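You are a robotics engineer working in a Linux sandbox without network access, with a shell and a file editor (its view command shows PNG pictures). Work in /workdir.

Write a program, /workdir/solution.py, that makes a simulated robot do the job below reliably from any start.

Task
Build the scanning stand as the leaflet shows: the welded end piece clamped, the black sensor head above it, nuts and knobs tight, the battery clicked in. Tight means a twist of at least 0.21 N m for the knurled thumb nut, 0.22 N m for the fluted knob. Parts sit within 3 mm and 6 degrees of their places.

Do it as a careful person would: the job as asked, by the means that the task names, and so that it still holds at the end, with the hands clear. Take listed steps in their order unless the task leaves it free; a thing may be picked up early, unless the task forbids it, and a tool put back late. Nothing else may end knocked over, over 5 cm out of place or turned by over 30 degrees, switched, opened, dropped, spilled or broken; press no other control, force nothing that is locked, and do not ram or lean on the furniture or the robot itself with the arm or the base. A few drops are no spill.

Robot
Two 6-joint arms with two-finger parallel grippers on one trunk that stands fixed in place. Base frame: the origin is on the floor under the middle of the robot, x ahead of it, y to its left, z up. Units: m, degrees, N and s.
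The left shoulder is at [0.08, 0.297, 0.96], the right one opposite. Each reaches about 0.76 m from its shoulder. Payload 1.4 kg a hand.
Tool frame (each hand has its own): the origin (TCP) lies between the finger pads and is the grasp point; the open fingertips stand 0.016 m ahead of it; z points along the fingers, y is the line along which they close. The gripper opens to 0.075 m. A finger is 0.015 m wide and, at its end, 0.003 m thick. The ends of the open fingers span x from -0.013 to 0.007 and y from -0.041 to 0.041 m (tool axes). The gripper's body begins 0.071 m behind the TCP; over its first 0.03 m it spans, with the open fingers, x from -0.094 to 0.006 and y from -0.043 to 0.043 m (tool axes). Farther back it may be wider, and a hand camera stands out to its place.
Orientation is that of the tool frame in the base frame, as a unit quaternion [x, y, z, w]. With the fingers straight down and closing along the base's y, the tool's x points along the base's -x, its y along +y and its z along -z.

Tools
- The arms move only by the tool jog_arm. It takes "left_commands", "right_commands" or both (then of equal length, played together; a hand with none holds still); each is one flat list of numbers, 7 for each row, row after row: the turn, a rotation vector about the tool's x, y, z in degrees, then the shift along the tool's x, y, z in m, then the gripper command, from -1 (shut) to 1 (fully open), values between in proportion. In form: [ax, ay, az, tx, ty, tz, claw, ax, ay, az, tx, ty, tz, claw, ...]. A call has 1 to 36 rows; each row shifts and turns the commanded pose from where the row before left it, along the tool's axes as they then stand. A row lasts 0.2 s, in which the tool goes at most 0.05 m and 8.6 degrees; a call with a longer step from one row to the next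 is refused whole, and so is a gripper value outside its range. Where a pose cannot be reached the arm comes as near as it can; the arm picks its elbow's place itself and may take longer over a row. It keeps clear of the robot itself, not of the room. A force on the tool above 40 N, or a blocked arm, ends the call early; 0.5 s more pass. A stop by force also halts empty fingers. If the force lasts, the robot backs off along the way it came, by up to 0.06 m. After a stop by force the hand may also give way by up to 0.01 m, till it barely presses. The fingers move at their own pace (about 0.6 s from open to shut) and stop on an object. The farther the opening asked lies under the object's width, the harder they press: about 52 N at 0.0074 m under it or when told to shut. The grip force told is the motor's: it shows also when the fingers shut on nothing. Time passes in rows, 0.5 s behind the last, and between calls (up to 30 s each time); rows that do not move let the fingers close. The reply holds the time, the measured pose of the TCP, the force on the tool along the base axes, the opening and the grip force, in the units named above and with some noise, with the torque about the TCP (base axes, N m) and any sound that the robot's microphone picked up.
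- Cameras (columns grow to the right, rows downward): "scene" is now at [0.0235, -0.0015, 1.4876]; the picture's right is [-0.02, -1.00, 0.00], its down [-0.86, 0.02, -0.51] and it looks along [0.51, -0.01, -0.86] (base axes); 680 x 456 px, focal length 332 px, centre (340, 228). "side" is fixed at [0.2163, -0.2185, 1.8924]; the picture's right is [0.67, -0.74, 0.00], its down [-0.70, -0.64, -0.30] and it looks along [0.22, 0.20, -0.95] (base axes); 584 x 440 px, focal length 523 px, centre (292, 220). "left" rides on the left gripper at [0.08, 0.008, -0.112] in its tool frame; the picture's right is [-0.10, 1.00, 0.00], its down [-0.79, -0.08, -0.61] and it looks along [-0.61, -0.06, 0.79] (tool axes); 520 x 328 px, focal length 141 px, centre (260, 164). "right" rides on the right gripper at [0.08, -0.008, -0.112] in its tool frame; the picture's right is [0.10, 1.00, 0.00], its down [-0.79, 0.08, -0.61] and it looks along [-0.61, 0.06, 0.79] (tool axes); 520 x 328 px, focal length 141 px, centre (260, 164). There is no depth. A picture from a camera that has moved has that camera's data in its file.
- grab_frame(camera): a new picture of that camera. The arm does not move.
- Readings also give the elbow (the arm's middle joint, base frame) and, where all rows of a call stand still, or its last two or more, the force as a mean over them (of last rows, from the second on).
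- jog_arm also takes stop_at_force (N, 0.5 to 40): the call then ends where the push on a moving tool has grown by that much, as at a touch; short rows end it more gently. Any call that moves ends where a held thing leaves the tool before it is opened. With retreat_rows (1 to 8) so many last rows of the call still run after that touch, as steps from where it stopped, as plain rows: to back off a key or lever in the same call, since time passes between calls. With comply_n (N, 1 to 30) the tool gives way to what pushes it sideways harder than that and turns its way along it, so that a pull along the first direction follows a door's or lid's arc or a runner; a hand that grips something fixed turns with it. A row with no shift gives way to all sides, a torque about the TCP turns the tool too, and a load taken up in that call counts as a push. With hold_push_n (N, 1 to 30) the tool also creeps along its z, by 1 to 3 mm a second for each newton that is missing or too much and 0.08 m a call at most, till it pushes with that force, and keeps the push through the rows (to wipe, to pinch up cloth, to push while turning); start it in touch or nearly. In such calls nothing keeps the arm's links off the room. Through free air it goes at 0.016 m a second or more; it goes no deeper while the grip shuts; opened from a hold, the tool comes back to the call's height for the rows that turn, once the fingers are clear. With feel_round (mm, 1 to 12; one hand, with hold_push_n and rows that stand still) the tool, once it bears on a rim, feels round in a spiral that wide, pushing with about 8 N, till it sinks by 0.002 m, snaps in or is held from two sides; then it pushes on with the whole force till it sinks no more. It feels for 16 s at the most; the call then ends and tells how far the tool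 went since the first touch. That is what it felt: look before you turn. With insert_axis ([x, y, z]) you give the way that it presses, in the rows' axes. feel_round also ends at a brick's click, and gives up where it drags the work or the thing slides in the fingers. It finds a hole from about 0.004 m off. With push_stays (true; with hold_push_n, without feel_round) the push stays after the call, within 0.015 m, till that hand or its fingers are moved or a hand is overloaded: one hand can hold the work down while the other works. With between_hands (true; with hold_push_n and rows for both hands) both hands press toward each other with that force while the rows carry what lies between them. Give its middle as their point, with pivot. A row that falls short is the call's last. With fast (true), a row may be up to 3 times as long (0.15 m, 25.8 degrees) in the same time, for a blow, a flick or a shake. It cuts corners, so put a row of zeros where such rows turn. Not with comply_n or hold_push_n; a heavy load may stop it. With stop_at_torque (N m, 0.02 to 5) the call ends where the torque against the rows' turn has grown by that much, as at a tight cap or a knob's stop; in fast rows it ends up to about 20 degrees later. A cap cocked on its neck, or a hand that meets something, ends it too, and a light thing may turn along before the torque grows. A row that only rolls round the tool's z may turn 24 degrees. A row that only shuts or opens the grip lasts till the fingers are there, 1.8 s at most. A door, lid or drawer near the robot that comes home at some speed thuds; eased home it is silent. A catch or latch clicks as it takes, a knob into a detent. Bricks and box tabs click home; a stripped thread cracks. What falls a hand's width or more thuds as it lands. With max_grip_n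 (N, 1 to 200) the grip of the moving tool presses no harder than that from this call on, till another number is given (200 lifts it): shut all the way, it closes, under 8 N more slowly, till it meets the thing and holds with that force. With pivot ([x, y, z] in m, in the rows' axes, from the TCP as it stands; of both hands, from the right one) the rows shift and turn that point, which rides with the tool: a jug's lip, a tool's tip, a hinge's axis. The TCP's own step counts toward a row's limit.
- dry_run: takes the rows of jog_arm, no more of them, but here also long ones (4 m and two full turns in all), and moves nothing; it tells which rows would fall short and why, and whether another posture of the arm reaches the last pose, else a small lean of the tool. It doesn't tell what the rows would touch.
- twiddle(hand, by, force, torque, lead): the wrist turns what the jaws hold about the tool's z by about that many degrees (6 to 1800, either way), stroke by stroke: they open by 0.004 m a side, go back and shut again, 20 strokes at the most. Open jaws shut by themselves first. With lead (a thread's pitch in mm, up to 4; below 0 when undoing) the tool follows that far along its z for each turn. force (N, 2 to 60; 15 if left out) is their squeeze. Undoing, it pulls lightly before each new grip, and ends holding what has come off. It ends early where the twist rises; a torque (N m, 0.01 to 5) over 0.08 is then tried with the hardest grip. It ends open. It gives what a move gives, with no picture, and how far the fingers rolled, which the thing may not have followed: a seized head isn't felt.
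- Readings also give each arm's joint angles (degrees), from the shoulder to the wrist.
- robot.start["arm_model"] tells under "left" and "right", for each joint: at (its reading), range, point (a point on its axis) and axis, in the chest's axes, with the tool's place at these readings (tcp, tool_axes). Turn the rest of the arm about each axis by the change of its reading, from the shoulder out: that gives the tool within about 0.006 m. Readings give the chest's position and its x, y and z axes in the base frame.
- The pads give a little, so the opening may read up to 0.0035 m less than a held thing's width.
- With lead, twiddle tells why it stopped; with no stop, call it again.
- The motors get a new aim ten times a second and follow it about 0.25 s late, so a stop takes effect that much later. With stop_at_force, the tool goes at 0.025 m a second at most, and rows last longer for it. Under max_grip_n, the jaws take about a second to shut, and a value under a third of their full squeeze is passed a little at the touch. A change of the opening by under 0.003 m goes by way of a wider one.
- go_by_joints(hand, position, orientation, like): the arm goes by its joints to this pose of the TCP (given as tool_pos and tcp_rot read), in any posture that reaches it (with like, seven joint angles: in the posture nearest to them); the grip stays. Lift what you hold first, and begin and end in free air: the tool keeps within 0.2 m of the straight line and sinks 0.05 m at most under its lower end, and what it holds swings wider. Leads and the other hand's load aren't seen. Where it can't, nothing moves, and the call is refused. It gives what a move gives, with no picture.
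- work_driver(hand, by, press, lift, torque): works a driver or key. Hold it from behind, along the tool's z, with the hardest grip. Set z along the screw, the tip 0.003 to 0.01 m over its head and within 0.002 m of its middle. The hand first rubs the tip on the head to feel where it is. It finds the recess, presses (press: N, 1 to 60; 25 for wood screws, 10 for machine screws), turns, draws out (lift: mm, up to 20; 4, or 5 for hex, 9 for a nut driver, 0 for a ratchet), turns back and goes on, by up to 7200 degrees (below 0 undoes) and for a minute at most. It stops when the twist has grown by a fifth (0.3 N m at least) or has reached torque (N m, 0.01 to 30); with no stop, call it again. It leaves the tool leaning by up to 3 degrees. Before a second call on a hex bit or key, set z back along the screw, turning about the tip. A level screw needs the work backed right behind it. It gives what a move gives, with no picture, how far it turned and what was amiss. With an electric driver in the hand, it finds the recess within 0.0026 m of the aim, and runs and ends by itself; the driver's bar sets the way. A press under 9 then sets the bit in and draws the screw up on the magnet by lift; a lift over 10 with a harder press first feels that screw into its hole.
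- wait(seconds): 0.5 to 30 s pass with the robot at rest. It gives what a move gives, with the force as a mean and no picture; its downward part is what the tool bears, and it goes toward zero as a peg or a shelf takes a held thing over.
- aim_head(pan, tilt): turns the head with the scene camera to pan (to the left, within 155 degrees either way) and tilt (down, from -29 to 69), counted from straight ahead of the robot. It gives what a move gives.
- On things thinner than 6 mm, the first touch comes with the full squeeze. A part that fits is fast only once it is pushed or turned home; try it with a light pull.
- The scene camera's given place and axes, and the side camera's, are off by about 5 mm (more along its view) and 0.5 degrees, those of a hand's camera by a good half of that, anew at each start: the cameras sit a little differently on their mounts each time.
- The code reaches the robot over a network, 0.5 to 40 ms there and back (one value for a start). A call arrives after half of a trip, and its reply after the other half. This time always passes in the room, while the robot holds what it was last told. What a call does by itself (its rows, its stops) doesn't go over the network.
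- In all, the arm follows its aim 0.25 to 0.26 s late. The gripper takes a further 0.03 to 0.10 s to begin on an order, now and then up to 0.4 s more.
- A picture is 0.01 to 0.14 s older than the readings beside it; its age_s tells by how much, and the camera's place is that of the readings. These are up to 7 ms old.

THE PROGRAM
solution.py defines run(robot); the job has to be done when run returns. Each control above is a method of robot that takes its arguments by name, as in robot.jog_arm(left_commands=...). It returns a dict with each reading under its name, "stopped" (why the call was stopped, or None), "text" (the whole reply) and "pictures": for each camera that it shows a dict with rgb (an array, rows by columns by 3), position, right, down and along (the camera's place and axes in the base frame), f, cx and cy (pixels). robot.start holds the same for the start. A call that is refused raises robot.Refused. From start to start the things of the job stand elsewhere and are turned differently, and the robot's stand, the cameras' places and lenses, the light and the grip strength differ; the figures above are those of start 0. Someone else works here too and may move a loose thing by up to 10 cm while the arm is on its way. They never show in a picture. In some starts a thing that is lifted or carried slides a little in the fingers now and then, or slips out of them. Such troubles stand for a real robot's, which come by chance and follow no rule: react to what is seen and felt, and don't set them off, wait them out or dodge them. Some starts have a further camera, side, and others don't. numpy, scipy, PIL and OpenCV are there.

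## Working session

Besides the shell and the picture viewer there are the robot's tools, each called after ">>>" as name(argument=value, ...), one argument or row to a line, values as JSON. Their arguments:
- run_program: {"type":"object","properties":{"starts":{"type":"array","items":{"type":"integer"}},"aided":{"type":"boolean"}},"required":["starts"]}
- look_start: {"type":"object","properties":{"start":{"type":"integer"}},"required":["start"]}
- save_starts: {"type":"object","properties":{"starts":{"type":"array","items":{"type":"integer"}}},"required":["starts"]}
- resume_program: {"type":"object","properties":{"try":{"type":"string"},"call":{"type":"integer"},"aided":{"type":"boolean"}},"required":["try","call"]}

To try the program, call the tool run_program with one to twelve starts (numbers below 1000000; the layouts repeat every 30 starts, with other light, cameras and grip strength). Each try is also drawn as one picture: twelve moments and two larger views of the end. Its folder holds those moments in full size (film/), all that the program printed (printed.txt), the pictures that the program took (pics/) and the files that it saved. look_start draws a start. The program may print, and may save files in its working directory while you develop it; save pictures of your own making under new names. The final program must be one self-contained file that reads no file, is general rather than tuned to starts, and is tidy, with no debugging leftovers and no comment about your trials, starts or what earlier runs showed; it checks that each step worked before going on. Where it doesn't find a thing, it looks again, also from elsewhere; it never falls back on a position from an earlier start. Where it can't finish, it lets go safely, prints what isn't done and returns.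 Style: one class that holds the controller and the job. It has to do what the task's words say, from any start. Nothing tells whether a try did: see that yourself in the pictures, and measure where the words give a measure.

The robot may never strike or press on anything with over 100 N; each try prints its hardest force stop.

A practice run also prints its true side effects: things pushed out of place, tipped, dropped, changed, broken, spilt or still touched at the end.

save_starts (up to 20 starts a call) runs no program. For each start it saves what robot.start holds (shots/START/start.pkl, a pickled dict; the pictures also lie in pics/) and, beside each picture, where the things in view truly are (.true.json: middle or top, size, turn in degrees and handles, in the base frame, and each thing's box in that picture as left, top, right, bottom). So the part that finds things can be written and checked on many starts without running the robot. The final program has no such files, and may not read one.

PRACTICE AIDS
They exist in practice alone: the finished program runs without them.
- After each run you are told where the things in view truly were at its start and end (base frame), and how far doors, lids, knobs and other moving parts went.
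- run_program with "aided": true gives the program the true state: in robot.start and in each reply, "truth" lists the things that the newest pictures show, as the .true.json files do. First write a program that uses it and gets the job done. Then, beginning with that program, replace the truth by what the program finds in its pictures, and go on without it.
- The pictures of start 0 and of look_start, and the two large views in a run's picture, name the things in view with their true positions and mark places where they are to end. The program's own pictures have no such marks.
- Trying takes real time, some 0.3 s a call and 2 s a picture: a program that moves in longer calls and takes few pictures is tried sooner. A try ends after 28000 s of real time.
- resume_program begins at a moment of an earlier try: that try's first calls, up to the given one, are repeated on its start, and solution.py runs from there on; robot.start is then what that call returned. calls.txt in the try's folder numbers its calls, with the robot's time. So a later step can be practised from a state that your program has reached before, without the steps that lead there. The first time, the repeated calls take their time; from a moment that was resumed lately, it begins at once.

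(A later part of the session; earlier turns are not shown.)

```bash
cd /workdir/dev && cat p70_motion.py p80_calib.py
```

```text
# -------------------------------------------------------------- the job

WIDE_OPEN = 0.075
MOVE_COST = 2.5
PUSH = 2.5
RUN_UP = 0.003
FIRM_TWIST = 0.48


class StandBuilder:
    """Finds the parts, and puts them together in the leaflet's order."""

    def __init__(self, robot):
        self.robot = robot
        self.chance = np.random.default_rng(0)
        self.fixtures = [(TABLE, ORIGIN), (PLATE, ORIGIN), (RACKS, ORIGIN)]
        self.trunk = []
        self.parts = []
        self.scene_pose = None
        self.lost_at = np.zeros(3)
        self.arms = [self.new_arm('left', 1), self.new_arm('right', -1)]
        self.read(robot.start)

    def new_arm(self, name, side):
        stand = pose((0.06, 0.3 * side, 0.96))
        return Record(name=name, side=side, stand=stand, foot=stand, mount=None, errors=USUAL,
                      spread=np.diag(DOUBT ** 2), joints=None, command=None, synced=False,
                      drag=np.array([-DRAG, DRAG]), ways=np.zeros(6), opening=WIDE_OPEN,
                      part=None, hold=None)

    # ---------------------------------------------------------- moving

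    def read(self, reply):
        """Takes the readings of a reply into the arms' state."""
        for arm in self.arms:
            arm.angles = list(reply[f'{arm.name}_joint angles'])
            arm.gap = max(0.0, reply[f'{arm.name}_finger_gap'])
            arm.force = np.array(reply.get(f'{arm.name}_mean force')
                                 or reply[f'{arm.name}_wrist_force'])
            arm.moment = np.array(reply[f'{arm.name}_moment'])
            signs = (-arm.side, 1, 1, 1, arm.side, arm.side)
            tool = chain((np.delete(arm.angles, 2) - (0, 0, 90, 90, 90, 0)) * signs)[-1]
            tool[:3, 3] = reply[f'{arm.name}_tool_pos'] - arm.stand[:3, 3]
            before, arm.joints = arm.joints, joints_for(tool)
            if arm.command is None:
                arm.command, arm.synced = arm.joints, False
            if before is not None:
                self.forget(arm, np.exp(-np.abs(arm.joints - before).max() / 20))
            arm.sides = np.tanh((arm.command - arm.joints) / DRAG * 2)
            self.locate(arm)
        return reply

    @staticmethod
    def locate(arm):
        arm.tool = true_tool(arm, arm.errors)
        arm.posture = arm.joints + joint_errors(arm.errors, arm.joints, arm.sides)
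        if arm.part:
            arm.part.pose = arm.tool @ arm.hold

    @staticmethod
    def forget(arm, kept):
        """Lets the part of the hand's error that follows no rule fade to this share."""
        share = np.ones_like(DOUBT)
        share[WANDER] = kept
        arm.errors = arm.errors * share
        arm.spread = arm.spread * np.outer(share, share) + np.diag((1 - share ** 2) * DOUBT ** 2)

    def send(self, arm, commands, **options):
        """Plays these joint commands, one or more rows each; returns the last reply.

        A nearly straight elbow is moved slowly, since the hand then lags its readings.
        """
        if not arm.synced:
            self.sync(arm)
        commands = np.array([arm.command, *np.clip(commands, LOWEST - RESERVE, HIGHEST + RESERVE)])
        claw = float(np.clip(2 * arm.opening / WIDE_OPEN - 1, -1, 1))
        aims, rows = chain(commands)[-1], []
        lags = np.abs(np.diff(straightness(commands[:, 2] - STRAIGHT))) * 14
        for aim, goal, lag in zip(aims, aims[1:], lags):
            count = 1 + int(max(np.linalg.norm(goal[:3, 3] - aim[:3, 3]) / 0.048, lag,
                                np.linalg.norm(turn_between(aim, goal)) / 8.4))
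            steps = between(aim, goal, np.arange(count + 1) / count)
            rows += [[*turn_between(ORIGIN, change), *change[:3, 3], claw]
                     for change in inverse(steps[:-1]) @ steps[1:]]
        for first in range(0, len(rows), 36):
            flat = np.ravel(rows[first:first + 36]).tolist()
            reply = self.robot.jog_arm(**{f'{arm.name}_commands': flat}, **options)
            if reply['stopped']:
                break
        arm.command = None if reply['stopped'] else commands[-1]
        self.read(reply)
        if arm.part and arm.gap < max(arm.grip.width - 0.007, MM):
            part, arm.part = arm.part, None
            self.drop_from_list(part)
            self.lost_at = middle_of(part)
            raise RuntimeError(f'the {part.name} slipped out of the fingers')
        return reply

    def sync(self, arm):
        """Gives the arm an absolute command, so that it is known where the next rows start."""
        aim = arm.stand @ chain(arm.command)[-1]
        try:
            self.read(self.robot.go_by_joints(
                hand=arm.name, position=aim[:3, 3].tolist(), like=arm.angles,
                orientation=Rotation.from_matrix(aim[:3, :3]).as_quat().tolist()))
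            arm.synced = True
        except self.robot.Refused:
            arm.synced = False

    @staticmethod
    def leads(arm, postures, ways):
        """How far the command must lead the readings, for friction and for what the hand holds."""
        lead = arm.drag.mean(0) + ways * (arm.drag[1] - arm.drag[0]) / 2
        if arm.part:
            kind = arm.part.kind
            lead = lead + strain(postures, apply(arm.hold, kind.shape.middle), kind.weight * Z)
        return lead

    def follow(self, arm, path, free=True, **options):
        """Moves through these true postures.

        In free air the friction is learnt from how far the joints trail at the end.
        """
        if leeway(arm, path[-1]) < min(leeway(arm, arm.posture), -4):
            raise RuntimeError(f'the {arm.name} arm does not reach so far')
        ways = []
        for step in np.diff(path, axis=0, prepend=[arm.posture]):
            arm.ways = np.clip(arm.ways + step / DRAG * 6, -1, 1)
            ways.append(arm.ways)
        readings = path - joint_errors(arm.errors, path - arm.errors[OFFSET], np.array(ways))
        commands = readings + self.leads(arm, path, np.array(ways))
        reply = self.send(arm, [*commands, commands[-1]], **options)
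        if free and reply['stopped']:
            raise RuntimeError(f"the {arm.name} arm was {reply['stopped']}")
        if free and np.linalg.norm((chain(readings[-1])[-1] - chain(arm.joints)[-1])[:3, 3]) > 0.03:
            arm.command, arm.synced = arm.joints, False
            raise RuntimeError(f'the {arm.name} arm fell short of its way')
        if free:
            weights = np.clip([-arm.ways, arm.ways], 0, 1)
            arm.drag = np.clip(arm.drag + 0.5 * weights * (readings[-1] - arm.joints),
                               [-2.5 * DRAG, -0.3 * DRAG], [0.3 * DRAG, 2.5 * DRAG])
        return reply

    def bear(self, arm, frame, force, rows=2):
        """Commands the held part to this pose, and so far beyond it as to exert this force."""
        tool = frame @ inverse(arm.hold)
        aim, lower = posture(arm, np.array([tool, shifted(tool, -2 * MM * Z)]))
        arm.ways = np.clip((lower - aim) / DRAG * 6, -1, 1)
        command = (aim - joint_errors(arm.errors, arm.joints, arm.ways)
                   + self.leads(arm, aim, arm.ways)
                   + strain(aim, apply(arm.hold, arm.part.kind.tip), force))
        return self.send(arm, np.linspace(arm.command, command, rows + 1)[1:])

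    def glide(self, arm, tool, step=0.012, **options):
        """Moves the tool straight to this pose."""
        count = 1 + int(max(np.linalg.norm(tool[:3, 3] - arm.tool[:3, 3]) / step,
                            np.linalg.norm(turn_between(arm.tool, tool)) / 6))
        tools = between(arm.tool, tool, np.arange(1, count + 1) / count)
        return self.follow(arm, posture(arm, tools), **options)

    def open_to(self, arm, opening, **options):
        arm.opening = min(opening, WIDE_OPEN)
        return self.send(arm, [arm.command] * 2, **options)

    def bodies(self, arm=None, without=None, alone=False):
        """All that may stand in the way of this arm, or in a camera's view."""
        skipped = (without, arm and arm.part)
        return (self.fixtures + (self.trunk if arm else [])
                + [(part.kind.shape, part.pose) for part in self.parts
                   if not any(part is other for other in skipped)]
                + [body for other in self.arms if other is not arm and not alone
                   for body in arm_bodies(other)])

    def travel(self, arm, tool):
        """Moves the tool to this pose, round everything on the bench."""
        self.sync(arm)
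        corners = self.route(arm, tool)
        places = chain(corners)[-1][:, :3, 3]
        rows = np.maximum(np.linalg.norm(np.diff(places, axis=0), axis=1) / 0.04,
                          np.abs(np.diff(corners, axis=0)).max(1) / 8)
        marks = np.r_[0, np.cumsum(rows + 1e-6)]
        count = int(marks[-1]) + 4
        pace = np.minimum(np.minimum(np.arange(count), np.arange(count)[::-1]) + 1, 3)
        stops = np.cumsum(pace) / pace.sum() * marks[-1]
        self.follow(arm, np.stack([np.interp(stops, marks, one) for one in corners.T], 1))

    def route(self, arm, tool):
        """The corners, as postures, of a short way with room to spare."""
        bodies, gap, load = self.bodies(arm), max(arm.gap, arm.opening), np.zeros((0, 4))
        if arm.part:
            points = apply(arm.hold, arm.part.kind.shape.marks)
            load = np.c_[points, np.full(len(points), 2 * MM)]
        ends = np.array([arm.posture, posture(arm, tool)])
        at_ends = arm_room(arm, ends, gap, bodies, load)
        nodes = np.vstack([self.detours(arm, ends[0]), self.detours(arm, ends[1])])
        nodes = np.r_[ends, nodes[arm_room(arm, nodes, gap, bodies, load) > 0.004]]
        places = chain(nodes)[-1][:, :3, 3]
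        lengths = (np.linalg.norm(places[:, None] - places, axis=2) + 0.03
                   + np.abs(nodes[:, None] - nodes).max(2) * 0.002)

        @cache
        def spare(first, second):
            count = 3 + int(lengths[first, second] / 0.012)
            postures = np.linspace(nodes[first], nodes[second], count)
            away = np.linalg.norm(chain(postures)[-1][:, None, :3, 3] - places[:2], axis=2)
            free = arm_room(arm, postures, gap, bodies, load)
            return np.where(free > (at_ends - MM + 0.15 * away).min(1), np.inf, free).min()

        for wanted in (0.022, 0.012, 0.004):
            costs = lengths.copy()
            while True:
                earlier = dijkstra(costs, indices=1, return_predecessors=True)[1]
                if earlier[0] < 0:
                    break
                way = [0]
                while way[-1] != 1:
                    way.append(earlier[way[-1]])
                tight = next((leg for leg in zip(way, way[1:]) if spare(*leg) < wanted), None)
                if tight is None:
                    return nodes[way]
                costs[tight] = costs[tight[::-1]] = 0
        raise RuntimeError(f'the {arm.name} arm finds no free way')

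    def detours(self, arm, joints):
        """Postures above this one and drawn back from it, also with the wrist straightened."""
        plain, out = joints * (1, 1, 1, 1, 0, 0), spin(Z, joints[0])[:3, 0]
        shifts = [up * Z - back * out for up in (0.03, 0.08, 0.14, 0.21, 0.3)
                  for back in (0, 0.04, 0.11, 0.22)]
        tools = np.array([shifted(true_chain(arm, one)[-1], shift)
                          for one in (joints, plain) for shift in shifts])
        postures = posture(arm, tools)
        return postures[leeway(arm, postures) > 0]

    def parking(self, arm):
        return arm.foot @ chain(np.array([48 * arm.side, -3, 9, -42, 0, 0.0]))[-1]

    def park(self, arm):
        if np.linalg.norm(arm.tool[:3, 3] - self.parking(arm)[:3, 3]) > 0.04:
            self.travel(arm, self.parking(arm))

    # ----------------------------------------------------- calibrating

    def picture(self, camera):
        return view_of(self.robot.grab_frame(camera=camera)['pictures'][camera])

    def find_bench(self):
        """Clears the head camera's view, and finds the base plate in it."""
        for arm in self.arms:
            self.sync(arm)
            self.glide(arm, self.parking(arm), step=0.035)
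        for tilt in (56, 50, 62):
            self.read(self.robot.aim_head(pan=0, tilt=tilt))
            view = self.picture('scene')
            guess = sweep(view, PLATE, pose((0.52, 0, 0.74)), (0.2, 0.3, 12))
            best = fit([(view, [])], PLATE, guess, np.c_[LEVEL * 0.03, LEVEL_TURN * 5,
                                                         camera_freedom(view, guess[:3, 3])],
                       (5, 4, 3, 2, 2, 2), most=600)
            if best.found > 0.55:
                bench = pose(best.pose[:3, 3], heading(best.pose[:3, 0]) * Z)
                self.scene_pose = inverse(best.pose) @ view.pose
                for arm in self.arms:
                    arm.foot = inverse(bench) @ arm.stand
                    self.locate(arm)
                view.pose = self.scene_pose
                self.trunk = [(TRUNK, inverse(bench))]
                leaning = pose((0.22, 0, 0), 30 * Y)
                self.fixtures.append((LEAFLET, sweep(view, LEAFLET, leaning, (0.1, 0.2, 18))))
                return view
        raise RuntimeError('the base plate is not to be seen')

    def learn(self, arm, view, screens, shape, camera_for, far=False):
        """Corrects the arm's errors by how a known shape shows in a picture of its camera.

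        camera_for gives the camera's pose in the shape's axes for given errors.
        """
        view.pose = camera_for(arm.errors)
        values, vectors = np.linalg.eigh(arm.spread / np.outer(DOUBT, DOUBT))
        root = DOUBT[:, None] * vectors * np.sqrt(values.clip(0, None))
        seeming = view.pose @ inverse(camera_for(arm.errors + 0.01 * root.T))
        turns = Rotation.from_matrix(seeming[:, :3, :3]).as_rotvec(degrees=True)
        freedom = 100 * np.c_[apply(seeming, shape.middle) - shape.middle, turns].T
        if far:
            best = search(view, screens, shape, ORIGIN, freedom)
        else:
            best = fit([(view, screens)], shape, ORIGIN, freedom, (5, 4, 3, 2, 2, 2), most=500)
        if best.count < 100 or best.found < 0.6 or np.linalg.norm(best.amounts) > 8:
            return False
        arm.errors = arm.errors + root @ best.amounts
        arm.spread = root @ np.linalg.solve(np.eye(len(root)) + best.told / 2, root.T)
        view.pose = camera_for(arm.errors)
        return True

    def look(self, arm, far=False):
        """A picture from the hand, whose pose is corrected by the base plate where that shows."""
        def on_hand(errors):
            return arm.mount @ small_motion(errors[..., MOUNT])

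        view = self.picture(arm.name)
        if arm.mount is None:
            arm.mount = inverse(arm.stand @ chain(arm.joints)[-1]) @ view.pose
        if far:
            self.learn(arm, view, [], finger_outline(arm.gap), on_hand, far)
        self.forget(arm, 0.97)
        screens = self.bodies(arm)[2:] + arm_bodies(arm)[-1:]
        if arm.part:
            screens.append((arm.part.kind.shape, arm.part.pose))
        view.anchored = self.learn(arm, view, screens, PLATE,
                                   lambda errors: true_tool(arm, errors) @ on_hand(errors), far)
        self.locate(arm)
        view.robot = [body for one in self.arms for body in arm_bodies(one)[-(one is arm):]]
        return view

    def overview(self):
        """A picture from the head, with the arms out of the way."""
        for arm in self.arms:
            self.park(arm)
        view = self.picture('scene')
        view.pose = self.scene_pose
        view.robot = [body for arm in self.arms for body in arm_bodies(arm)]
        return view

    def viewpoints(self, arm, target, nearest, farthest, margin=0.025, without=None):
        """Tool poses, with room round them, from which the hand's camera sees this point."""
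        count, uniform = 5000, self.chance.uniform
        swing = heading(target - arm.foot[:3, 3])
        tools = (spin(Z, swing + uniform(-80, 80, count)) @ spin(Y, uniform(-80, 0, count))
                 @ spin(Z, uniform(-90, 90, count)) @ FINGERS_DOWN)
        rays = unit(np.c_[uniform(-0.42, -0.1, count), uniform(-0.5, 0.5, count), np.ones(count)])
        spots = EYE + rays * uniform(nearest, farthest, (count, 1))
        tools = shifted(tools, target - np.einsum('nij,nj->ni', tools[:, :3, :3], spots))
        tools = tools[leeway(arm, posture(arm, tools)) > 12][:500]
        free = arm_room(arm, posture(arm, tools), WIDE_OPEN, self.bodies(arm), enough=2 * margin)
        tools = tools[free > margin]
        return tools[~hidden(target, apply(tools, EYE), self.bodies(arm, without), 0)]

    def calibrate(self, arm):
        """Looks at the base plate from unlike postures till the arm's errors are known."""
        seen = []
        for _ in range(16):
            tools = self.viewpoints(arm, 0.03 * Z, 0.2, 0.36, 0.03 if seen else 0.06)
            eyes = apply(tools, EYE)
            bent = posture(arm, tools)[:, 2] > STRAIGHT + 40 * (len(seen) < 3)
            tools = tools[bent & (angle(eyes, Z) < (65 if seen else 50))]
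            postures = posture(arm, tools)
            if seen:
                merit = np.linalg.norm((postures[:, None] - seen) * (3, 1, 1, 1, 1, 0.5),
                                       axis=2).min(1)
            else:
                merit = -np.abs(postures[:, 4:]).sum(1)
            self.travel(arm, tools[np.argmax(merit)])
            if self.look(arm, far=True).anchored:
                seen.append(postures[np.argmax(merit)])
            if len(seen) == 7:
                return self.park(arm)
        raise RuntimeError(f'the {arm.name} camera does not find the base plate')
```

```bash
cd /workdir/dev && cat p81_find.py p82_plan.py p83_handle.py
```

```text
    # --------------------------------------------------- finding parts

    def shots(self, views, without=None):
        """Each view with its colour evidence and with what may hide a part in it."""
        known = self.fixtures[3:] + [(part.kind.shape, part.pose) for part in self.parts
                                     if part is not without]
        shots = []
        for view in views:
            screens = self.fixtures[1:3] + known + view.robot
            if view.colours is None:
                view.colours = colour_maps(view, screens)
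            shots.append((view, evidence(view, known + view.robot), screens))
        return shots

    def lacking(self, name):
        return len(KINDS[name].seats) - sum(part.name == name for part in self.parts)

    def spot(self, views, centre, reach, wanted):
        """Adds the parts of the wanted kinds that show within reach of the centre."""
        def add(name, score, frame):
            self.parts.append(Record(name=name, kind=KINDS[name], pose=frame, seat=None,
                                     score=score + 0.5 * len(views)))

        for frame in POST_RACK if 'square post' in wanted else ():
            vacant = all(apart(part.pose[:3, 3], frame[:3, 3]) > 0.015 for part in self.parts)
            if vacant and apart(frame[:3, 3], centre) < reach:
                score, frame = settled(self.shots(views), KINDS['square post'], frame)
                if score > 0.2:
                    add('square post', score + 1, frame)
        for names in SEARCH_ORDER:
            names = [name for name in names
                     if name in wanted and (self.lacking(name) or name != 'square post')]
            shots, found, taken = names and self.shots(views), [], []
            for name in names:
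                kind = KINDS[name]
                for place in blobs(*shots[0][:2], kind, centre, reach)[:len(kind.seats) * 5 - 2]:
                    score, frame = best_pose(shots, kind, place)
                    size = cover(views[0], [(kind.shape, frame)], kind.colour).sum() + 1
                    if score > LIKELY:
                        found.append((score + 0.3 * np.log(size), score, frame, name))
            for _, score, frame, name in sorted(found, key=lambda one: -one[0]):
                body = [(KINDS[name].shape, frame)]
                mask = cover(views[0], body)
                if (mask & cover(views[0], taken)).sum() < 0.35 * mask.sum():
                    add(name, score, frame)
                    taken += body
            for name in names:
                while self.lacking(name) < 0:
                    self.drop_from_list(min(self.loose(name), key=lambda part: part.score))

    def loose(self, name=None):
        return [part for part in self.parts if part.seat is None and name in (None, part.name)
                and not any(part is arm.part for arm in self.arms)]

    def drop_from_list(self, part):
        self.parts = [other for other in self.parts if other is not part]

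    def shows(self, views, part):
        """How much the views look like the part where it is thought to be."""
        return settled(self.shots(views, part), part.kind, part.pose)[0]

    def renew(self, views, centre, reach):
        """Finds the loose parts round this point afresh; hidden ones are kept as they were."""
        stale = [part for part in self.loose() if apart(middle_of(part), centre) < reach]
        for part in stale:
            self.drop_from_list(part)
        colours = [part.kind.colour for part in stale]
        self.spot(views, centre, reach + 0.02, [name for name in KINDS if self.lacking(name)
                                                or KINDS[name].colour in colours])
        for part in stale:
            alone = all(apart(middle_of(part), middle_of(other)) > 0.02 for other in self.loose())
            if alone and self.lacking(part.name) and self.shows(views, part) > -0.35:
                part.score = 0
                self.parts.append(part)

    def measure(self, views, part):
        """Fits a part closely, and lets it lean or stand higher if the views ask for that."""
        shots = self.shots(views, part)
        score, part.pose = settled(shots, part.kind, part.pose, tip=0.3)
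        free_score, free = settled(shots, part.kind, part.pose, tip=15, rise=10 * MM)
        free_score, free = settled(shots, part.kind, free, tip=15, rise=10 * MM)
        if free_score > score and angle(free[:3, 2], part.pose[:3, 2]) > 4:
            part.pose = free

    def take_turn(self, arm):
        """Gets the other arm out of this one's way."""
        for other in self.arms:
            if other is not arm:
                self.park(other)

    def close_views(self, point, size, without=None):
        """Two pictures of a place, from unlike sides, by the nearer hand."""
        arm = min(self.arms, key=lambda one: apart(one.foot[:3, 3], point))
        self.take_turn(arm)
        arm.opening, views = WIDE_OPEN, []
        tools = np.vstack([self.viewpoints(arm, point, near + size, near + size + 0.08,
                                           without=without) for near in (0.13, 0.21, 0.29)])
        if not len(tools):
            raise RuntimeError('no hand can look there')
        eyes = apply(tools, EYE) - point
        cost = (np.abs(angle(eyes, Z) - 33) / 20 + np.linalg.norm(eyes, axis=1) * 12
                + np.abs(posture(arm, tools) - arm.posture).max(1) / 150)
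        for _ in range(2):
            best = np.argmin(cost)
            self.travel(arm, tools[best])
            views.append(self.look(arm))
            cost += 3 * ramp(angle(eyes, eyes[best]), 50, 0)
        return views

    def survey(self, name):
        """Looks for a missing part with the head, and then place by place with the hands."""
        self.spot([self.overview()], 0.1 * X, 0.64, [name])
        places = corners_of((-0.15, 0, 0.16), np.linspace(-0.5, 0.5, 7), (0.02,))
        for place in places[np.argsort(apart(places, self.lost_at))]:
            if self.loose(name):
                return
            with suppress(RuntimeError):
                self.renew(self.close_views(place, 0.07), place, 0.1)

    def find(self, name, near):
        """A loose part of this kind, freshly seen from close by."""
        for _ in range(6):
            if not self.loose(name):
                self.survey(name)
            if not self.loose(name):
                break
            part = min(self.loose(name), key=lambda one: apart(middle_of(one), near))
            middle = middle_of(part)
            views = self.close_views(middle + 0.01 * Z, part.kind.shape.radius, part)
            self.renew(views, middle, 0.06)
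            for part in self.loose(name):
                if apart(middle_of(part), middle) < 0.03:
                    self.measure(views, part)
                    return part
            self.lost_at = middle
        raise LookupError(f'no {name} is to be found')


    # -------------------------------------------------------- planning

    def pose_costs(self, arm, tools, width, lift, bodies):
        """How awkward it is to grip at each of these tool poses and to come and go from above."""
        costs = np.full(len(tools), np.inf)
        postures = posture(arm, np.array([shifted(tools, up * Z)
                                          for up in (0, 6 * MM, lift / 2, lift)]))
        within = leeway(arm, postures).min(0) > 0
        if within.any():
            postures = postures[:, within]
            free = arm_room(arm, postures, width + 10 * MM, bodies, enough=0.016)
            cost = (3 * ramp(free[1:].min(0), 0.016, 0) ** 3
                    + 2 * ramp(leeway(arm, postures).min(0), 15, 0) ** 2
                    + 2 * ramp(postures[..., 2].min(0) - STRAIGHT, 45, 5) ** 2)
            costs[within] = np.where(free.min(0) > 0.8 * MM, cost, np.inf)
        return costs

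    def grip_costs(self, arm, part, frame, grips, fussy=1):
        """For each grip on the part at this pose, the least cost and the tool's pose for it."""
        bodies, lift = self.bodies(arm, part, alone=True), part.kind.depth + 0.01
        tools = frame @ part.kind.twins @ np.array([grip.tool for grip in grips])[:, None]
        costs = np.zeros(tools.shape[:2]) + [[grip.cost] for grip in grips]
        for width in {grip.width for grip in grips}:
            alike = [grip.width == width for grip in grips]
            costs[alike] += self.pose_costs(arm, tools[alike].reshape(-1, 4, 4), width, lift,
                                            bodies).reshape(sum(alike), -1)
        sight = angle(apply(tools, EYE) - frame[:3, 3], Z)
        costs += fussy * ((sight - 35) / 45) ** 2 + (angle(tools[..., :3, 2], -Z) / 70) ** 2
        return costs.min(1), tools[np.arange(len(grips)), costs.argmin(1)]

    def stations(self, part, rests, count=9):
        """Free poses, on the table or the plate, in which the part can rest for a new grip."""
        shape, bodies = part.kind.shape, self.bodies(None, part, alone=True)
        spots = corners_of(np.arange(-0.185, 0.2, 0.015), np.arange(-0.54, 0.55, 0.015), (0,))
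        spots[:, 2] = ground_height(spots)
        free, stations = np.zeros(len(spots)), []
        for level in (0, DECK * MM):
            on = np.isclose(spots[:, 2], level)
            free[on] = room(spots[on, None] + np.outer((0.004, 0.025, 0.05), Z), 0,
                            higher_than(level, bodies), 0.12)
        merit = np.minimum(free, shape.radius + 0.025) - 0.05 * apart(spots, -0.08 * X)
        for _ in range(count):
            spot = spots[np.argmax(merit)]
            merit[apart(spots, spot) < 0.075] = -1
            frames = shifted(np.array([frame for frame, _ in rest_poses(part.kind, rests, 22.5)]),
                             spot)
            points = apply(frames, shape.points)
            feet = points[..., 2] < spot[2] + MM
            borne = (np.isclose(ground_height(points), spot[2]) & on_table(points, -0.012)
                     & (apart(points[..., None, :], HOLES).min(-1) > 0.007))
            spare = room(apply(frames, shape.marks), 0, higher_than(spot[2], bodies))
            costs = 1 - 30 * spare + 2 * (frames[:, 2, 2] < 0.9) + 5 * (points[..., 2].max(1) > 0.1)
            firm = (borne | ~feet).all(1) & (spare > 0.008)
            stations += [Record(pose=frame, depth=0, seat=None, cost=cost)
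                         for frame, cost in zip(frames[firm], costs[firm])]
        return stations

    def holders(self, part):
        """Empty holes of the plate, or the rack, in which the part can wait for a new grip."""
        frames, depth = [], part.kind.depth
        if part.name in PEGS:
            frames = pose(np.c_[SPARE_HOLES, [PEG_FOOT] * 4] * MM)
        elif part.name == 'square post':
            frames = part.kind.seats
        elif part.name == 'sensor bridge':
            frames, depth = [BRIDGE_RACK], 0
        return [Record(pose=frame, depth=depth, seat=None, cost=0) for frame in frames
                if all(apart(other.pose[:3, 3], frame[:3, 3]) > 0.02 for other in self.parts)]

    def move(self, arm, part, grip, target):
        """The move of a part to a target with this grip, with the part's pose at both ends."""
        start, end = (self.grip_costs(arm, part, frame, [grip], fussy)[1][0]
                      @ inverse(grip.tool) for frame, fussy in ((part.pose, 0.5), (target.pose, 1)))
        return Record(arm=arm, grip=grip, start=start, end=end, depth=target.depth,
                      seat=target.seat)

    def plan(self, part, goal):
        """The first move on the cheapest way of a part to its goal, with new grips in between."""
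        kind, targets = part.kind, [Record(pose=part.pose, cost=0)]
        costs = [[self.grip_costs(arm, part, part.pose, kind.grips, 0.5)[0] for arm in self.arms]]
        stages = ((lambda: [goal], 2.2 * MOVE_COST),
                  (lambda: self.holders(part) or self.stations(part, kind.rests[:1]),
                   6 * MOVE_COST),
                  (lambda: self.stations(part, kind.rests[:2]), np.inf))
        for more, enough in stages:
            targets += more()
            costs += [[self.grip_costs(arm, part, one.pose, kind.grips)[0] for arm in self.arms]
                      for one in targets[len(costs):]]
            table = np.array(costs)
            moves = np.array([(table + row).min((1, 2)) + MOVE_COST + one.cost
                              for row, one in zip(table, targets)])
            total, then = dijkstra(moves, indices=1, return_predecessors=True)
            if total[0] < enough:
                arm, grip = np.unravel_index((table[0] + table[then[0]]).argmin(), table.shape[1:])
                return self.move(self.arms[arm], part, kind.grips[grip], targets[then[0]])
        return None


    # -------------------------------------------------------- handling

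    def approach(self, arm, tool, within=0.8 * MM):
        """Glides to a pose, and makes up for what friction leaves undone."""
        for _ in range(3):
            self.glide(arm, tool)
            if np.linalg.norm(arm.tool[:3, 3] - tool[:3, 3]) < within:
                break

    def track(self, arm, part):
        """Looks whether a part is still where it was, and refines its pose."""
        shots = self.shots([self.look(arm)], part)
        turn = 0.01 if part.kind.round and abs(part.pose[2, 2]) > 0.95 else 2
        best = fit([shots[0][::2]], part.kind.shape, part.pose,
                   np.diag([2 * MM, 2 * MM, MM, 0.3, 0.3, turn]), (5, 4, 3, 2, 2, 2))
        if best.count > 30 and likeness(*shots[0][:2], part.kind, best.pose, shots[0][2])[0] < 0:
            raise RuntimeError(f'the {part.name} has been moved')
        part.pose = best.pose
        return best

    def pick(self, part, move):
        arm, grip, part.pose = move.arm, move.grip, move.start
        self.take_turn(arm)
        tool, bodies = part.pose @ grip.tool, self.bodies(arm, part)
        top = apply(part.pose, part.kind.shape.points)[:, 2].max()
        hover = max(top + 0.022 - tool[2, 3], 0.025)
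        way = posture(arm, np.array([shifted(tool, up * Z) for up in (0, hover / 2, hover)]))
        arm.opening = max((min(grip.width + more * MM, WIDE_OPEN) for more in (24, 17, 10)),
                          key=lambda gap: arm_room(arm, way, gap, bodies, enough=0.005).min() // MM)
        self.travel(arm, shifted(tool, hover * Z))
        for up in (0.008, 0):
            self.track(arm, part)
            self.approach(arm, shifted(part.pose @ grip.tool, up * Z), 1.5 * MM + up)
        self.open_to(arm, 0, max_grip_n=200)
        if abs(arm.gap - grip.width + MM) > 0.005:
            raise RuntimeError(f'the fingers missed the {part.name}')
        hold = inverse(arm.tool) @ part.pose
        point, across = apply(hold, grip.point), hold[:3, :3] @ grip.tool[:3, 1]
        centring = pose(-point[1] * Y, unit(np.cross(across, Y)) * angle(across, Y))
        arm.part, arm.hold, arm.grip = part, about(point, centring) @ hold, grip
        self.glide(arm, shifted(arm.tool, (part.kind.depth + 0.01) * Z), step=0.008)

    def check_hold(self, arm, slack=1.0):
        """Looks how the part sits in the fingers; its distance from the camera does not show."""
        part, view = arm.part, self.look(arm)
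        axes, freedom = arm.tool[:3, :3], np.zeros((6, 5))
        turns = axes * (0.6, 2.0, 0.01 if part.kind.round else 0.5)
        lever = middle_of(part) - apply(part.pose, arm.grip.point)
        freedom[:3, 0] = unit(np.cross(axes[:, 1], middle_of(part) - view.pose[:3, 3])) * 1.5 * MM
        freedom[:3, 1] = axes[:, 1] * 0.5 * MM
        freedom[:, 2:] = np.r_[np.cross(np.radians(turns.T), lever).T, turns]
        best = fit([(view, view.robot + self.bodies(arm)[1:])], part.kind.shape, part.pose,
                   freedom * slack, (5, 4, 3, 2, 2, 2))
        arm.hold = inverse(arm.tool) @ best.pose
        self.locate(arm)
        return best

    def carry(self, arm, frame, height, **options):
        """Glides the held part to this height over a pose."""
        self.glide(arm, shifted(frame, height * Z) @ inverse(arm.hold), step=0.004, **options)

    def place(self, move):
        arm, part = move.arm, move.arm.part
        self.check_hold(arm)
        self.travel(arm, shifted(move.end, (move.depth + 0.012) * Z) @ inverse(arm.hold))
        self.check_hold(arm)
        if move.depth:
            self.insert(arm, move.end)
        else:
            self.carry(arm, move.end, 0.005)
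            self.carry(arm, move.end, 0, free=False)
            self.bear(arm, shifted(move.end, offset(part, move.end)), -1.5 * Z)
        self.release(arm)
        part.pose, part.seat = move.end, move.seat

    def release(self, arm):
        part = arm.part
        self.bear(arm, part.pose, 0 * Z)
        arm.part = None
        self.open_to(arm, arm.gap + 0.012)
        top = apply(part.pose, part.kind.shape.points)[:, 2].max()
        self.glide(arm, shifted(arm.tool, np.clip(top + 0.022 - arm.tool[2, 3], 0.02, 0.04) * Z))

    def put_down(self, arm):
        """Sets the held part down at the handiest free place."""
        part = arm.part
        targets = self.holders(part) or self.stations(part, part.kind.rests[:1])
        costs = [self.grip_costs(arm, part, one.pose, [arm.grip])[0] for one in targets]
        self.place(self.move(arm, part, arm.grip, targets[np.argmin(costs)]))
```

```bash
cd /workdir/dev && cat p84_insert.py p85_screw.py p86_fetch.py e8.py dbg.py build.sh st.py
```

```text
    # ------------------------------------------------------- inserting

    def leaning(self, arm, mouth):
        """A way to stroke the held part over the mouth, and its leaning pose there."""
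        kind = arm.part.kind
        ways = kind.ways @ mouth[:3, :3].T
        frames = about(apply(mouth, kind.tip), pose(turn=np.cross(Z, ways) * kind.lean)) @ mouth
        costs = self.pose_costs(arm, frames @ inverse(arm.hold), arm.grip.width - 0.008, 0.01,
                                self.bodies(arm)).clip(None, 9)
        costs -= 0.01 * leeway(arm, posture(arm, frames @ inverse(arm.hold)))
        lever = np.linalg.norm(arm.grip.point - kind.tip)
        costs += np.abs(ways @ arm.tool[:3, 0]) * lever / 0.05
        best = np.argmin(costs + self.chance.uniform(0, 0.7, len(ways)) * (costs < 8))
        return ways[best], frames[best]

    def hook(self, arm, mouth):
        """Strokes the leaning part over the mouth till it catches; False if it slides past."""
        part = arm.part
        way, frame = self.leaning(arm, mouth)
        start = shifted(frame, -RUN_UP * way)
        self.carry(arm, start, 0.009)
        self.carry(arm, start, 0.005, free=False)
        self.check_hold(arm, 0.5)
        self.carry(arm, start, 0, free=False)
        for pull in np.arange(0, 4.6, 0.5):
            off = offset(part, frame)
            if off[2] < -0.004:
                break
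            if off @ way > 0.004 + pull * MM:
                return False
            ahead = unit((max(off @ way, 0) + 0.005) * way - off * (1, 1, 0))
            self.bear(arm, shifted(frame, off), pull * ahead - PUSH * Z)
        return True

    def sink(self, arm, goal, strokes=10):
        """Presses the held part down upright, and works it to and fro wherever it sticks."""
        part, before, stuck = arm.part, np.inf, 0
        while stuck < strokes:
            off = offset(part, goal)
            if off[2] < 0:
                return
            stuck = stuck + 1 if off[2] > before - MM else 0
            before, pull = min(before, off[2]), min(0.7 * stuck, 3)
            way = unit((self.chance.normal(0, 0.5 * MM, 3) - off) * (1, 1, 0))
            twist = about(apply(goal, part.kind.tip), spin(Z, pull * self.chance.uniform(-1, 1)))
            self.bear(arm, shifted(twist @ goal, off), pull * way - (PUSH + 1) * Z, 3)

    def insert(self, arm, goal):
        """Works the held part into its seat, and looks whether it is down."""
        part = arm.part
        for attempt in range(10):
            aside = self.chance.normal(0, min(0.5 * attempt, 1.2) * MM, 3) * (1, 1, 0)
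            mouth = shifted(goal, aside + part.kind.depth * Z)
            if not part.kind.lean:
                self.carry(arm, mouth, 0.005)
                self.check_hold(arm, 0.5)
                self.carry(arm, mouth, 0, free=False)
            if not part.kind.lean or self.hook(arm, mouth):
                self.sink(arm, goal)
            self.bear(arm, shifted(goal, offset(part, goal)), -PUSH * Z, 3)
            self.check_hold(arm, 0.5)
            off = offset(part, goal)
            sight = unit(middle_of(part) - apply(arm.tool, EYE))
            if off[2] - sight[2] * (off[:2] @ sight[:2]) / (sight[:2] @ sight[:2] + 0.3) < 0.0025:
                self.bear(arm, shifted(goal, off), -8 * Z, 3)
                return
            over = off[2] - part.kind.depth
            if abs(over) < 0.005:
                arm.hold = inverse(arm.tool) @ shifted(part.pose, -0.7 * over * sight / sight[2])
            self.glide(arm, shifted(arm.tool, (0.01 - min(over, 0)) * Z), step=0.004, free=False)
            self.sync(arm)
        raise RuntimeError(f'the {part.name} does not go into its seat')


    # -------------------------------------------------------- screwing

    def longest_stroke(self, part):
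        """The arm, the grip and the part's poses along the longest turn that a hand can give it."""
        frames, strokes = part.goal @ spin(Z, np.arange(720, 0, -6)), []
        for arm in self.arms:
            bodies = self.bodies(arm, part, alone=True)
            for grip in part.kind.grips:
                costs = self.pose_costs(arm, frames @ grip.tool, grip.width, 0.02, bodies)
                run = max(np.split(np.arange(len(frames)), np.flatnonzero(costs > 2)), key=len)[1:]
                strokes.append((np.sum(3 - grip.cost - costs[run]), arm, grip, frames[run]))
        return max(strokes, key=lambda one: one[0])[1:]

    def height_on_stud(self, arm, part):
        """Looks how far a part on its stud still is above its seat."""
        view = self.look(arm)
        part.pose = fit([(view, view.robot + self.bodies(arm, part)[1:])], part.kind.shape,
                        part.pose, np.diag([0.3 * MM, 0.3 * MM, 3 * MM, 0.1, 0.1, 0.01])).pose
        height = offset(part, part.goal)[2]
        part.pose = shifted(part.goal, height * Z)
        return height

    @staticmethod
    def twist(arm, part):
        """The torque with which the part resists being done up."""
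        return arm.moment[2] + np.cross(arm.tool[:3, 3] - part.pose[:3, 3], arm.force)[2]

    def tighten(self, arm, part, tools):
        """Turns on through these tool poses, step by step, till the twist is well over tight."""
        twists = []
        for tool in tools[:10]:
            self.follow(arm, posture(arm, tool[None]), free=False)
            twists.append(self.twist(arm, part))
            if np.mean(twists[-2:]) > FIRM_TWIST:
                return True
        return False

    def screw(self, part):
        """Runs a nut or a knob down its stud, stroke by stroke, and does it up tight."""
        arm, grip, frames = self.longest_stroke(part)
        self.take_turn(arm)
        arm.opening, height = grip.width + 0.009, offset(part, part.goal)[2]
        self.travel(arm, shifted(frames[0], (height + 0.025) * Z) @ grip.tool)
        self.glide(arm, shifted(frames[0], height * Z) @ grip.tool)
        for _ in range(6000 // (6 * len(frames))):
            height = self.height_on_stud(arm, part)
            tools = shifted(frames, height * Z) @ grip.tool
            self.open_to(arm, 0)
            stopped = self.follow(arm, posture(arm, shifted(tools, -2 * MM * Z)), free=False,
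                                  stop_at_torque=0.22)['stopped']
            done = np.argmin(np.linalg.norm(tools[:, :3, :3] - arm.tool[:3, :3], axis=(1, 2)))
            tight = stopped and self.tighten(arm, part, tools[done + 1:])
            self.open_to(arm, grip.width + 0.009)
            if tight:
                self.height_on_stud(arm, part)
                return self.glide(arm, shifted(arm.tool, 0.03 * Z))
            self.follow(arm, posture(arm, tools[done::-1]), free=False)
        raise RuntimeError(f'the {part.name} does not get tight')

    # -------------------------------------------------------- fetching

    def reaches(self, arm, part, spots, ahead):
        """Free tool poses of all sorts that have one of these spots so far ahead of the TCP."""
        count, uniform = 60000, self.chance.uniform
        tools = (spin(Z, heading(middle_of(part) - arm.foot[:3, 3]))
                 @ spin(Y, uniform(-95, 10, count)) @ spin(X, self.chance.normal(0, 20, count))
                 @ spin(Z, uniform(-117, 117, count)) @ FINGERS_DOWN)
        tools = shifted(tools, self.chance.choice(spots, (2, count)).mean(0)) @ pose(-ahead * Z)
        tools = tools[leeway(arm, posture(arm, tools)) > 0][:4000]
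        return tools[arm_room(arm, posture(arm, tools), 0, self.bodies(arm, part, True)) > MM]

    def odd_grips(self, arm, part):
        """Grips from any side on a part that lies out of reach of its usual ones."""
        skin, rises = skin_of(part.kind.shape), np.outer((0, 0.005, 0.01, 0.02), Z)[:, None]
        tools = inverse(part.pose) @ self.reaches(arm, part, apply(part.pose, skin), 0.012)
        grips = [grip for tool in tools if (grip := pinch(skin, tool))]
        return [grip for grip in sorted(grips, key=lambda one: one.cost)[:200]
                for balls in [hand_balls(0, round(grip.width / MM) + 17)]
                if room(apply(part.pose @ grip.tool, balls[:, :3]) + rises, balls[:, 3],
                        [(part.kind.shape, part.pose)]).min() > MM]

    def presses(self, arm, part):
        """Shut fingertips on a low part, so far beyond its middle that it slides without tipping."""
        skin, middle = apply(part.pose, skin_of(part.kind.shape)), middle_of(part)
        skin = skin[apart(skin, middle + 0.005 * unit(middle - arm.foot[:3, 3])) < 1.5 * MM]
        spot, back = skin[skin[:, 2].argmax()], inverse(part.pose)
        tools = self.reaches(arm, part, [spot + 2 * MM * Z], 0.015)
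        tools = tools[angle(tools[:, :3, 2], -Z) < 72][:200] if spot[2] < 0.06 else []
        return [Record(width=0, cost=3.5, point=apply(back, spot), tool=back @ tool)
                for tool in tools]

    def best_grips(self, part, odd=True):
        """The ways, as (cost, arm, grip), to get hold of a part as it lies, the handiest first."""
        options = []
        for arm in self.arms:
            grips = part.kind.grips
            if odd:
                grips = grips + self.odd_grips(arm, part) + self.presses(arm, part)
            costs = self.grip_costs(arm, part, part.pose, grips, 0)[0]
            options += [(cost, arm, grip) for cost, grip in zip(costs, grips)]
        return sorted(options, key=lambda one: one[0])

    def handiness(self, part, frame):
        """The cost of the best usual grip on the part at this pose."""
        return min(self.grip_costs(arm, part, frame, part.kind.grips, 0)[0].min()
                   for arm in self.arms)

    def obstacle(self, part):
        """The loose part, if any, that keeps the hands from a good grip on this one."""
        parts, others = self.parts, [one for one in self.loose() if one is not part]
        hindered = self.best_grips(part)[0][0]
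        self.parts = [one for one in parts if one.seat is not None]
        cost, arm, grip = self.best_grips(part)[0]
        joints = posture(arm, self.grip_costs(arm, part, part.pose, [grip], 0)[1][0])
        self.parts = parts
        return next((one for one in others if cost < hindered - 2 and arm_room(
            arm, joints, grip.width + 0.01, [(one.kind.shape, one.pose)]) < 0.005), None)

    def threatened(self, part):
        """Whether the stand, as it grows, will get in the way of the hand that takes this part."""
        fixtures, names = self.fixtures, list(KINDS)
        self.fixtures = fixtures + [(KINDS[name].shape, seat)
                                    for name in names[:names.index(part.name)]
                                    for seat in KINDS[name].seats]
        later = self.handiness(part, part.pose)
        if later > 3:
            later = self.best_grips(part)[0][0]
        self.fixtures = fixtures
        return later > 3 and self.best_grips(part)[0][0] < later - 2

    def lifting(self, part, options):
        """A move, with one of these grips, to a place beside the plate where the part is handy."""
        stations = [one for one in self.stations(part, part.kind.rests[:2], 30) + self.holders(part)
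                    if not ground_height(one.pose[None, :3, 3])]
        for cost, arm, grip in [one for one in options if one[2].width and one[0] < np.inf][:8]:
            costs = [self.grip_costs(arm, part, one.pose, [grip], 0)[0][0] + one.cost
                     for one in stations]
            for k in np.argsort(costs)[:40]:
                if costs[k] < np.inf and self.handiness(part, stations[k].pose) < 2:
                    return self.move(arm, part, grip, stations[k])
        return None

    def dragging(self, part, options):
        """The arm, its pose on the part and the slide over the table that bring it nearest."""
        lengths, choices = np.arange(0, 0.125, 0.008), []
        presses = [one for one in options if not one[2].width and one[0] < np.inf][:6]
        for cost, arm, grip in presses:
            bodies, tool = self.bodies(arm, part, alone=True), part.pose @ grip.tool
            for turn in heading(arm.foot[:3, 3] - middle_of(part)) + np.arange(-75, 76, 15):
                slides = np.outer(lengths, spin(Z, turn)[:3, 0])
                spare = room(apply(pose(slides) @ part.pose, part.kind.shape.marks), 0,
                             higher_than(0, bodies))
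                free = (spare > min(spare[0], 0.012) - MM) & np.isfinite(
                    self.pose_costs(arm, pose(slides) @ tool, 0, 0.02, bodies))
                slide = slides[max(np.cumprod(free).sum() - 1, 0)]
                gain = (apart(middle_of(part), arm.foot[:3, 3])
                        - apart(middle_of(part) + slide, arm.foot[:3, 3]))
                if gain > 0.01:
                    choices.append((gain - 0.01 * cost, arm, grip, slide))
        if not choices:
            raise RuntimeError(f'no hand can get at the {part.name}')
        return max(choices, key=lambda one: one[0])[1:]

    def drag(self, part, arm, grip, slide):
        """Draws a part over the table with the shut fingertips."""
        self.take_turn(arm)
        arm.opening = 0.03
        self.travel(arm, shifted(part.pose @ grip.tool, 0.035 * Z))
        self.track(arm, part)
        arm.opening, tool = 0, part.pose @ grip.tool
        self.approach(arm, shifted(tool, 0.006 * Z), 2 * MM)
        path = posture(arm, pose(np.outer(np.linspace(0, 1, 30), slide)) @ tool)
        path += strain(path, 0.016 * Z, -(PUSH + 1.5 * part.kind.weight) * Z)
        self.follow(arm, np.r_[path[:1], path[:1], path], free=False)
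        part.pose = shifted(part.pose, slide)
        self.glide(arm, shifted(tool, slide + 0.03 * Z), step=0.005, free=False)

    def fetch(self, part):
        """Brings an awkward part nearer, or first takes away what is in the way."""
        obstacle = self.obstacle(part)
        if obstacle:
            part = self.inspect(obstacle)
        options = self.best_grips(part)
        move = self.lifting(part, options) if options[0][2].width else None
        if move:
            self.pick(part, move)
            self.place(move)
        else:
            self.drag(part, *self.dragging(part, options))
def job(s,names):
    for name in names:
        for i,F in enumerate(KINDS[name].seats):
            if any(p.name==name and p.seat==i for p in s.parts): continue
            s.checkpoint(); goal=Record(pose=shifted(F,KINDS[name].thread*Z),depth=KINDS[name].depth,seat=i,cost=0); near=F[:3,3]
            for k in range(4):
                part=s.find(name,near); m=s.plan(part,goal); s.pick(part,m); s.place(m); near=part.pose[:3,3]
                if m.seat is not None: break
            part.goal=F
            if part.kind.thread: s.checkpoint(); s.screw(part)
    s.checkpoint()
def run(robot):
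    s=Dbg(robot)
    if robot.start['t']>0: s.restore(STATE)
    else:
        s.find_bench(); s.spot([s.overview()],.1*X,.64,KINDS); log('lack',[n for n in KINDS if s.lacking(n)])
        for a in s.arms: s.calibrate(a); log(a.errors[OFFSET],a.errors[SHORT])
    try: job(s,list(KINDS))
    except Exception: log(traceback.format_exc())


import pickle, time, builtins, traceback
np.set_printoptions(precision=1,suppress=True,linewidth=200,floatmode='fixed')
_f = open('out.txt', 'w')
def log(*a): builtins.print(*a, file=_f, flush=True)
def six(T): return np.r_[T[:3,3]*1e3,turn_between(ORIGIN,T)]
class Spy:
    def __init__(s, r): s.r = r; s.start = r.start; s.Refused = r.Refused; s.n = 0; s.t = 0; s.truth = []; s.last = None
    def __getattr__(s, name):
        def call(**k):
            out = getattr(s.r, name)(**k); s.n += 1; s.t = out.get('t', s.t)
            if name == 'grab_frame': s.truth = out.get('truth') or []
            else: s.last = out
            return out
        return call
def short(x):
    if isinstance(x, Record): return getattr(x, 'name', None) or (f'found {x.found:.2f}/{x.count} amt {x.amounts}' if hasattr(x, 'found') else f'{x.arm.name} grip{six(x.grip.tool)} -> {six(x.end)} seat {x.seat} q{posture(x.arm,x.end@x.grip.tool)}' if hasattr(x,'end') else f'grip{six(x.tool)}' if hasattr(x, 'width') else f'target{six(x.pose)} seat {x.seat}' if hasattr(x, 'seat') else 'R')
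    if isinstance(x, np.ndarray): return str(six(x) if x.shape == (4, 4) else x * 1e3)
    if isinstance(x, (list, tuple)): return ' '.join(short(y) for y in x)
    return f'{x:.4g}' if isinstance(x, float) else '' if callable(x) or isinstance(x, dict) or x is None else str(x)
class Dbg(StandBuilder):
    def __init__(s, robot): super().__init__(Spy(robot)); s.file = open('log.pkl', 'wb'); s.k = 0; s.depth = 0
    def keep(s, view, **more):
        d = {k: v for k, v in vars(view).items() if k in ('pose', 'focal', 'centre', 'anchored')}
        d['png'] = cv2.imencode('.png', view.rgb.astype(np.uint8))[1]
        d.update(n=s.robot.n, truth=s.robot.truth, parts=[(p.name, p.pose, p.seat) for p in s.parts], leaflet=s.fixtures[-1][1],
                 held=[(a.part.name, a.part.pose) for a in s.arms if a.part],
                 arms=[{k: v for k, v in vars(a).items() if k not in ('part', 'spread')} for a in s.arms], **more)
        pickle.dump(d, s.file); s.file.flush(); s.k += 1
    def look(s, arm, far=False):
        before = arm.tool; v = super().look(arm, far)
        log('  ' * s.depth + f'look#{s.k}', arm.name[0], *([np.r_[(arm.tool[:3,3]-before[:3,3])*1e3, turn_between(before, arm.tool)]] if v.anchored else []))
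        s.keep(v, cam=arm.name); return v
    def overview(s):
        v = super().overview(); log('  ' * s.depth + f'scene#{s.k}'); s.keep(v, cam='scene'); return v
    def read(s, r):
        extra = [l for l in r.get('text', '').split('\n') if l and not l.startswith(('t:', 'left_', 'right_', 'chest', 'head pan')) and 'allow a turn' not in l]
        if hasattr(s, 'k') and (extra or r.get('stopped')): log('  ' * s.depth + f'!! n{s.robot.n}', r.get('stopped'), '|', ' / '.join(extra)[:400])
        return super().read(r)
    def bear(s, arm, frame, force, rows=2):
        r = super().bear(arm, frame, force, rows); g = getattr(s, 'goal', None)
        if g is not None: log('  ' * s.depth + 'b', force, '>', np.r_[offset(arm.part, g) * 1e3, turn_between(g, arm.part.pose)], f'{arm.force[2]:.1f}')
        return r
    def follow(s, arm, path, free=True, **o):
        d = arm.drag.copy(); r = super().follow(arm, path, free, **o)
        if free and arm.part and arm.part.kind.weight > .9:
            v = strain(arm.posture, apply(arm.hold, arm.part.kind.shape.middle), Z); log('  ' * s.depth + f'weight {((arm.command - arm.joints - arm.ways * DRAG) / DRAG) @ (v / DRAG) / ((v / DRAG) @ (v / DRAG)):.1f}')
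        return r
    def twist(s, arm, part):
        t = super().twist(arm, part); log('  ' * s.depth + f'twist {t:.2f}'); return t
    def height_on_stud(s, arm, part):
        h = super().height_on_stud(arm, part); log('  ' * s.depth + f'height {h*1e3:.1f} t{s.robot.t:.0f}', [(t['centre'][2], t['yaw']) for t in s.robot.truth if t['name'] == part.name and t['centre'][2] > .78]); return h
    def place(s, move):
        s.goal = move.end; a = move.arm
        log('  ' * s.depth + f'place n{s.robot.n} t{s.robot.t:.0f} gap {a.gap*1e3:.1f} force', a.force, 'hold err', six(a.hold @ a.grip.tool)); super().place(move)
    def check_hold(s, arm, slack=1.):
        b = super().check_hold(arm, slack); g = getattr(s, 'goal', ORIGIN)
        log('  ' * s.depth + 'hold', short(b), '>', np.r_[offset(arm.part, g) * 1e3, turn_between(g, arm.part.pose)], f'{arm.force[2]:.1f}'); return b
    def checkpoint(s):
        s.read(s.robot.wait(seconds=.5))
        for p in s.parts: del p.kind
        pickle.dump({k: v for k, v in vars(s).items() if k not in ('robot', 'file', 'k', 'depth')}, open(f'state{s.robot.n}.pkl', 'wb')); log('CHECKPOINT', s.robot.n)
        for p in s.parts: p.kind = KINDS[p.name]
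    def restore(s, path):
        vars(s).update(pickle.load(open(path, 'rb'))); s.robot.n = int(path.split('state')[-1][:-4])
        for p in s.parts: p.kind = KINDS[p.name]
        s.read(s.robot.start)
def traced(name, entry):
    def call(s, *a, **k):
        if entry: log('  ' * s.depth + f'{name} n{s.robot.n} t{s.robot.t:.0f}', short(a))
        s.depth += entry
        try: out = getattr(StandBuilder, name)(s, *a, **k)
        except RuntimeError as e: log('  ' * s.depth + 'RAISED', name, e); raise
        finally: s.depth -= entry
        if short(out): log('  ' * (s.depth + entry) + name + ' ->', short(out))
        return out
    if hasattr(StandBuilder, name): setattr(Dbg, name, call)
for _n in 'calibrate find plan pick insert release screw recover verify fetch survey fit_part hook sink put_down'.split(): traced(_n, 1)
for _n in 'track'.split(): traced(_n, 0)
cd /workdir/dev; if [ -z "$1" ]; then cat p[0-9]*.py > ../solution.py; else cat p[0-9]*.py dbg.py "$@" > ../solution.py; fi; python3 -m py_compile ../solution.py
STATE='/workdir/runs/022_start1/state494.pkl'
```

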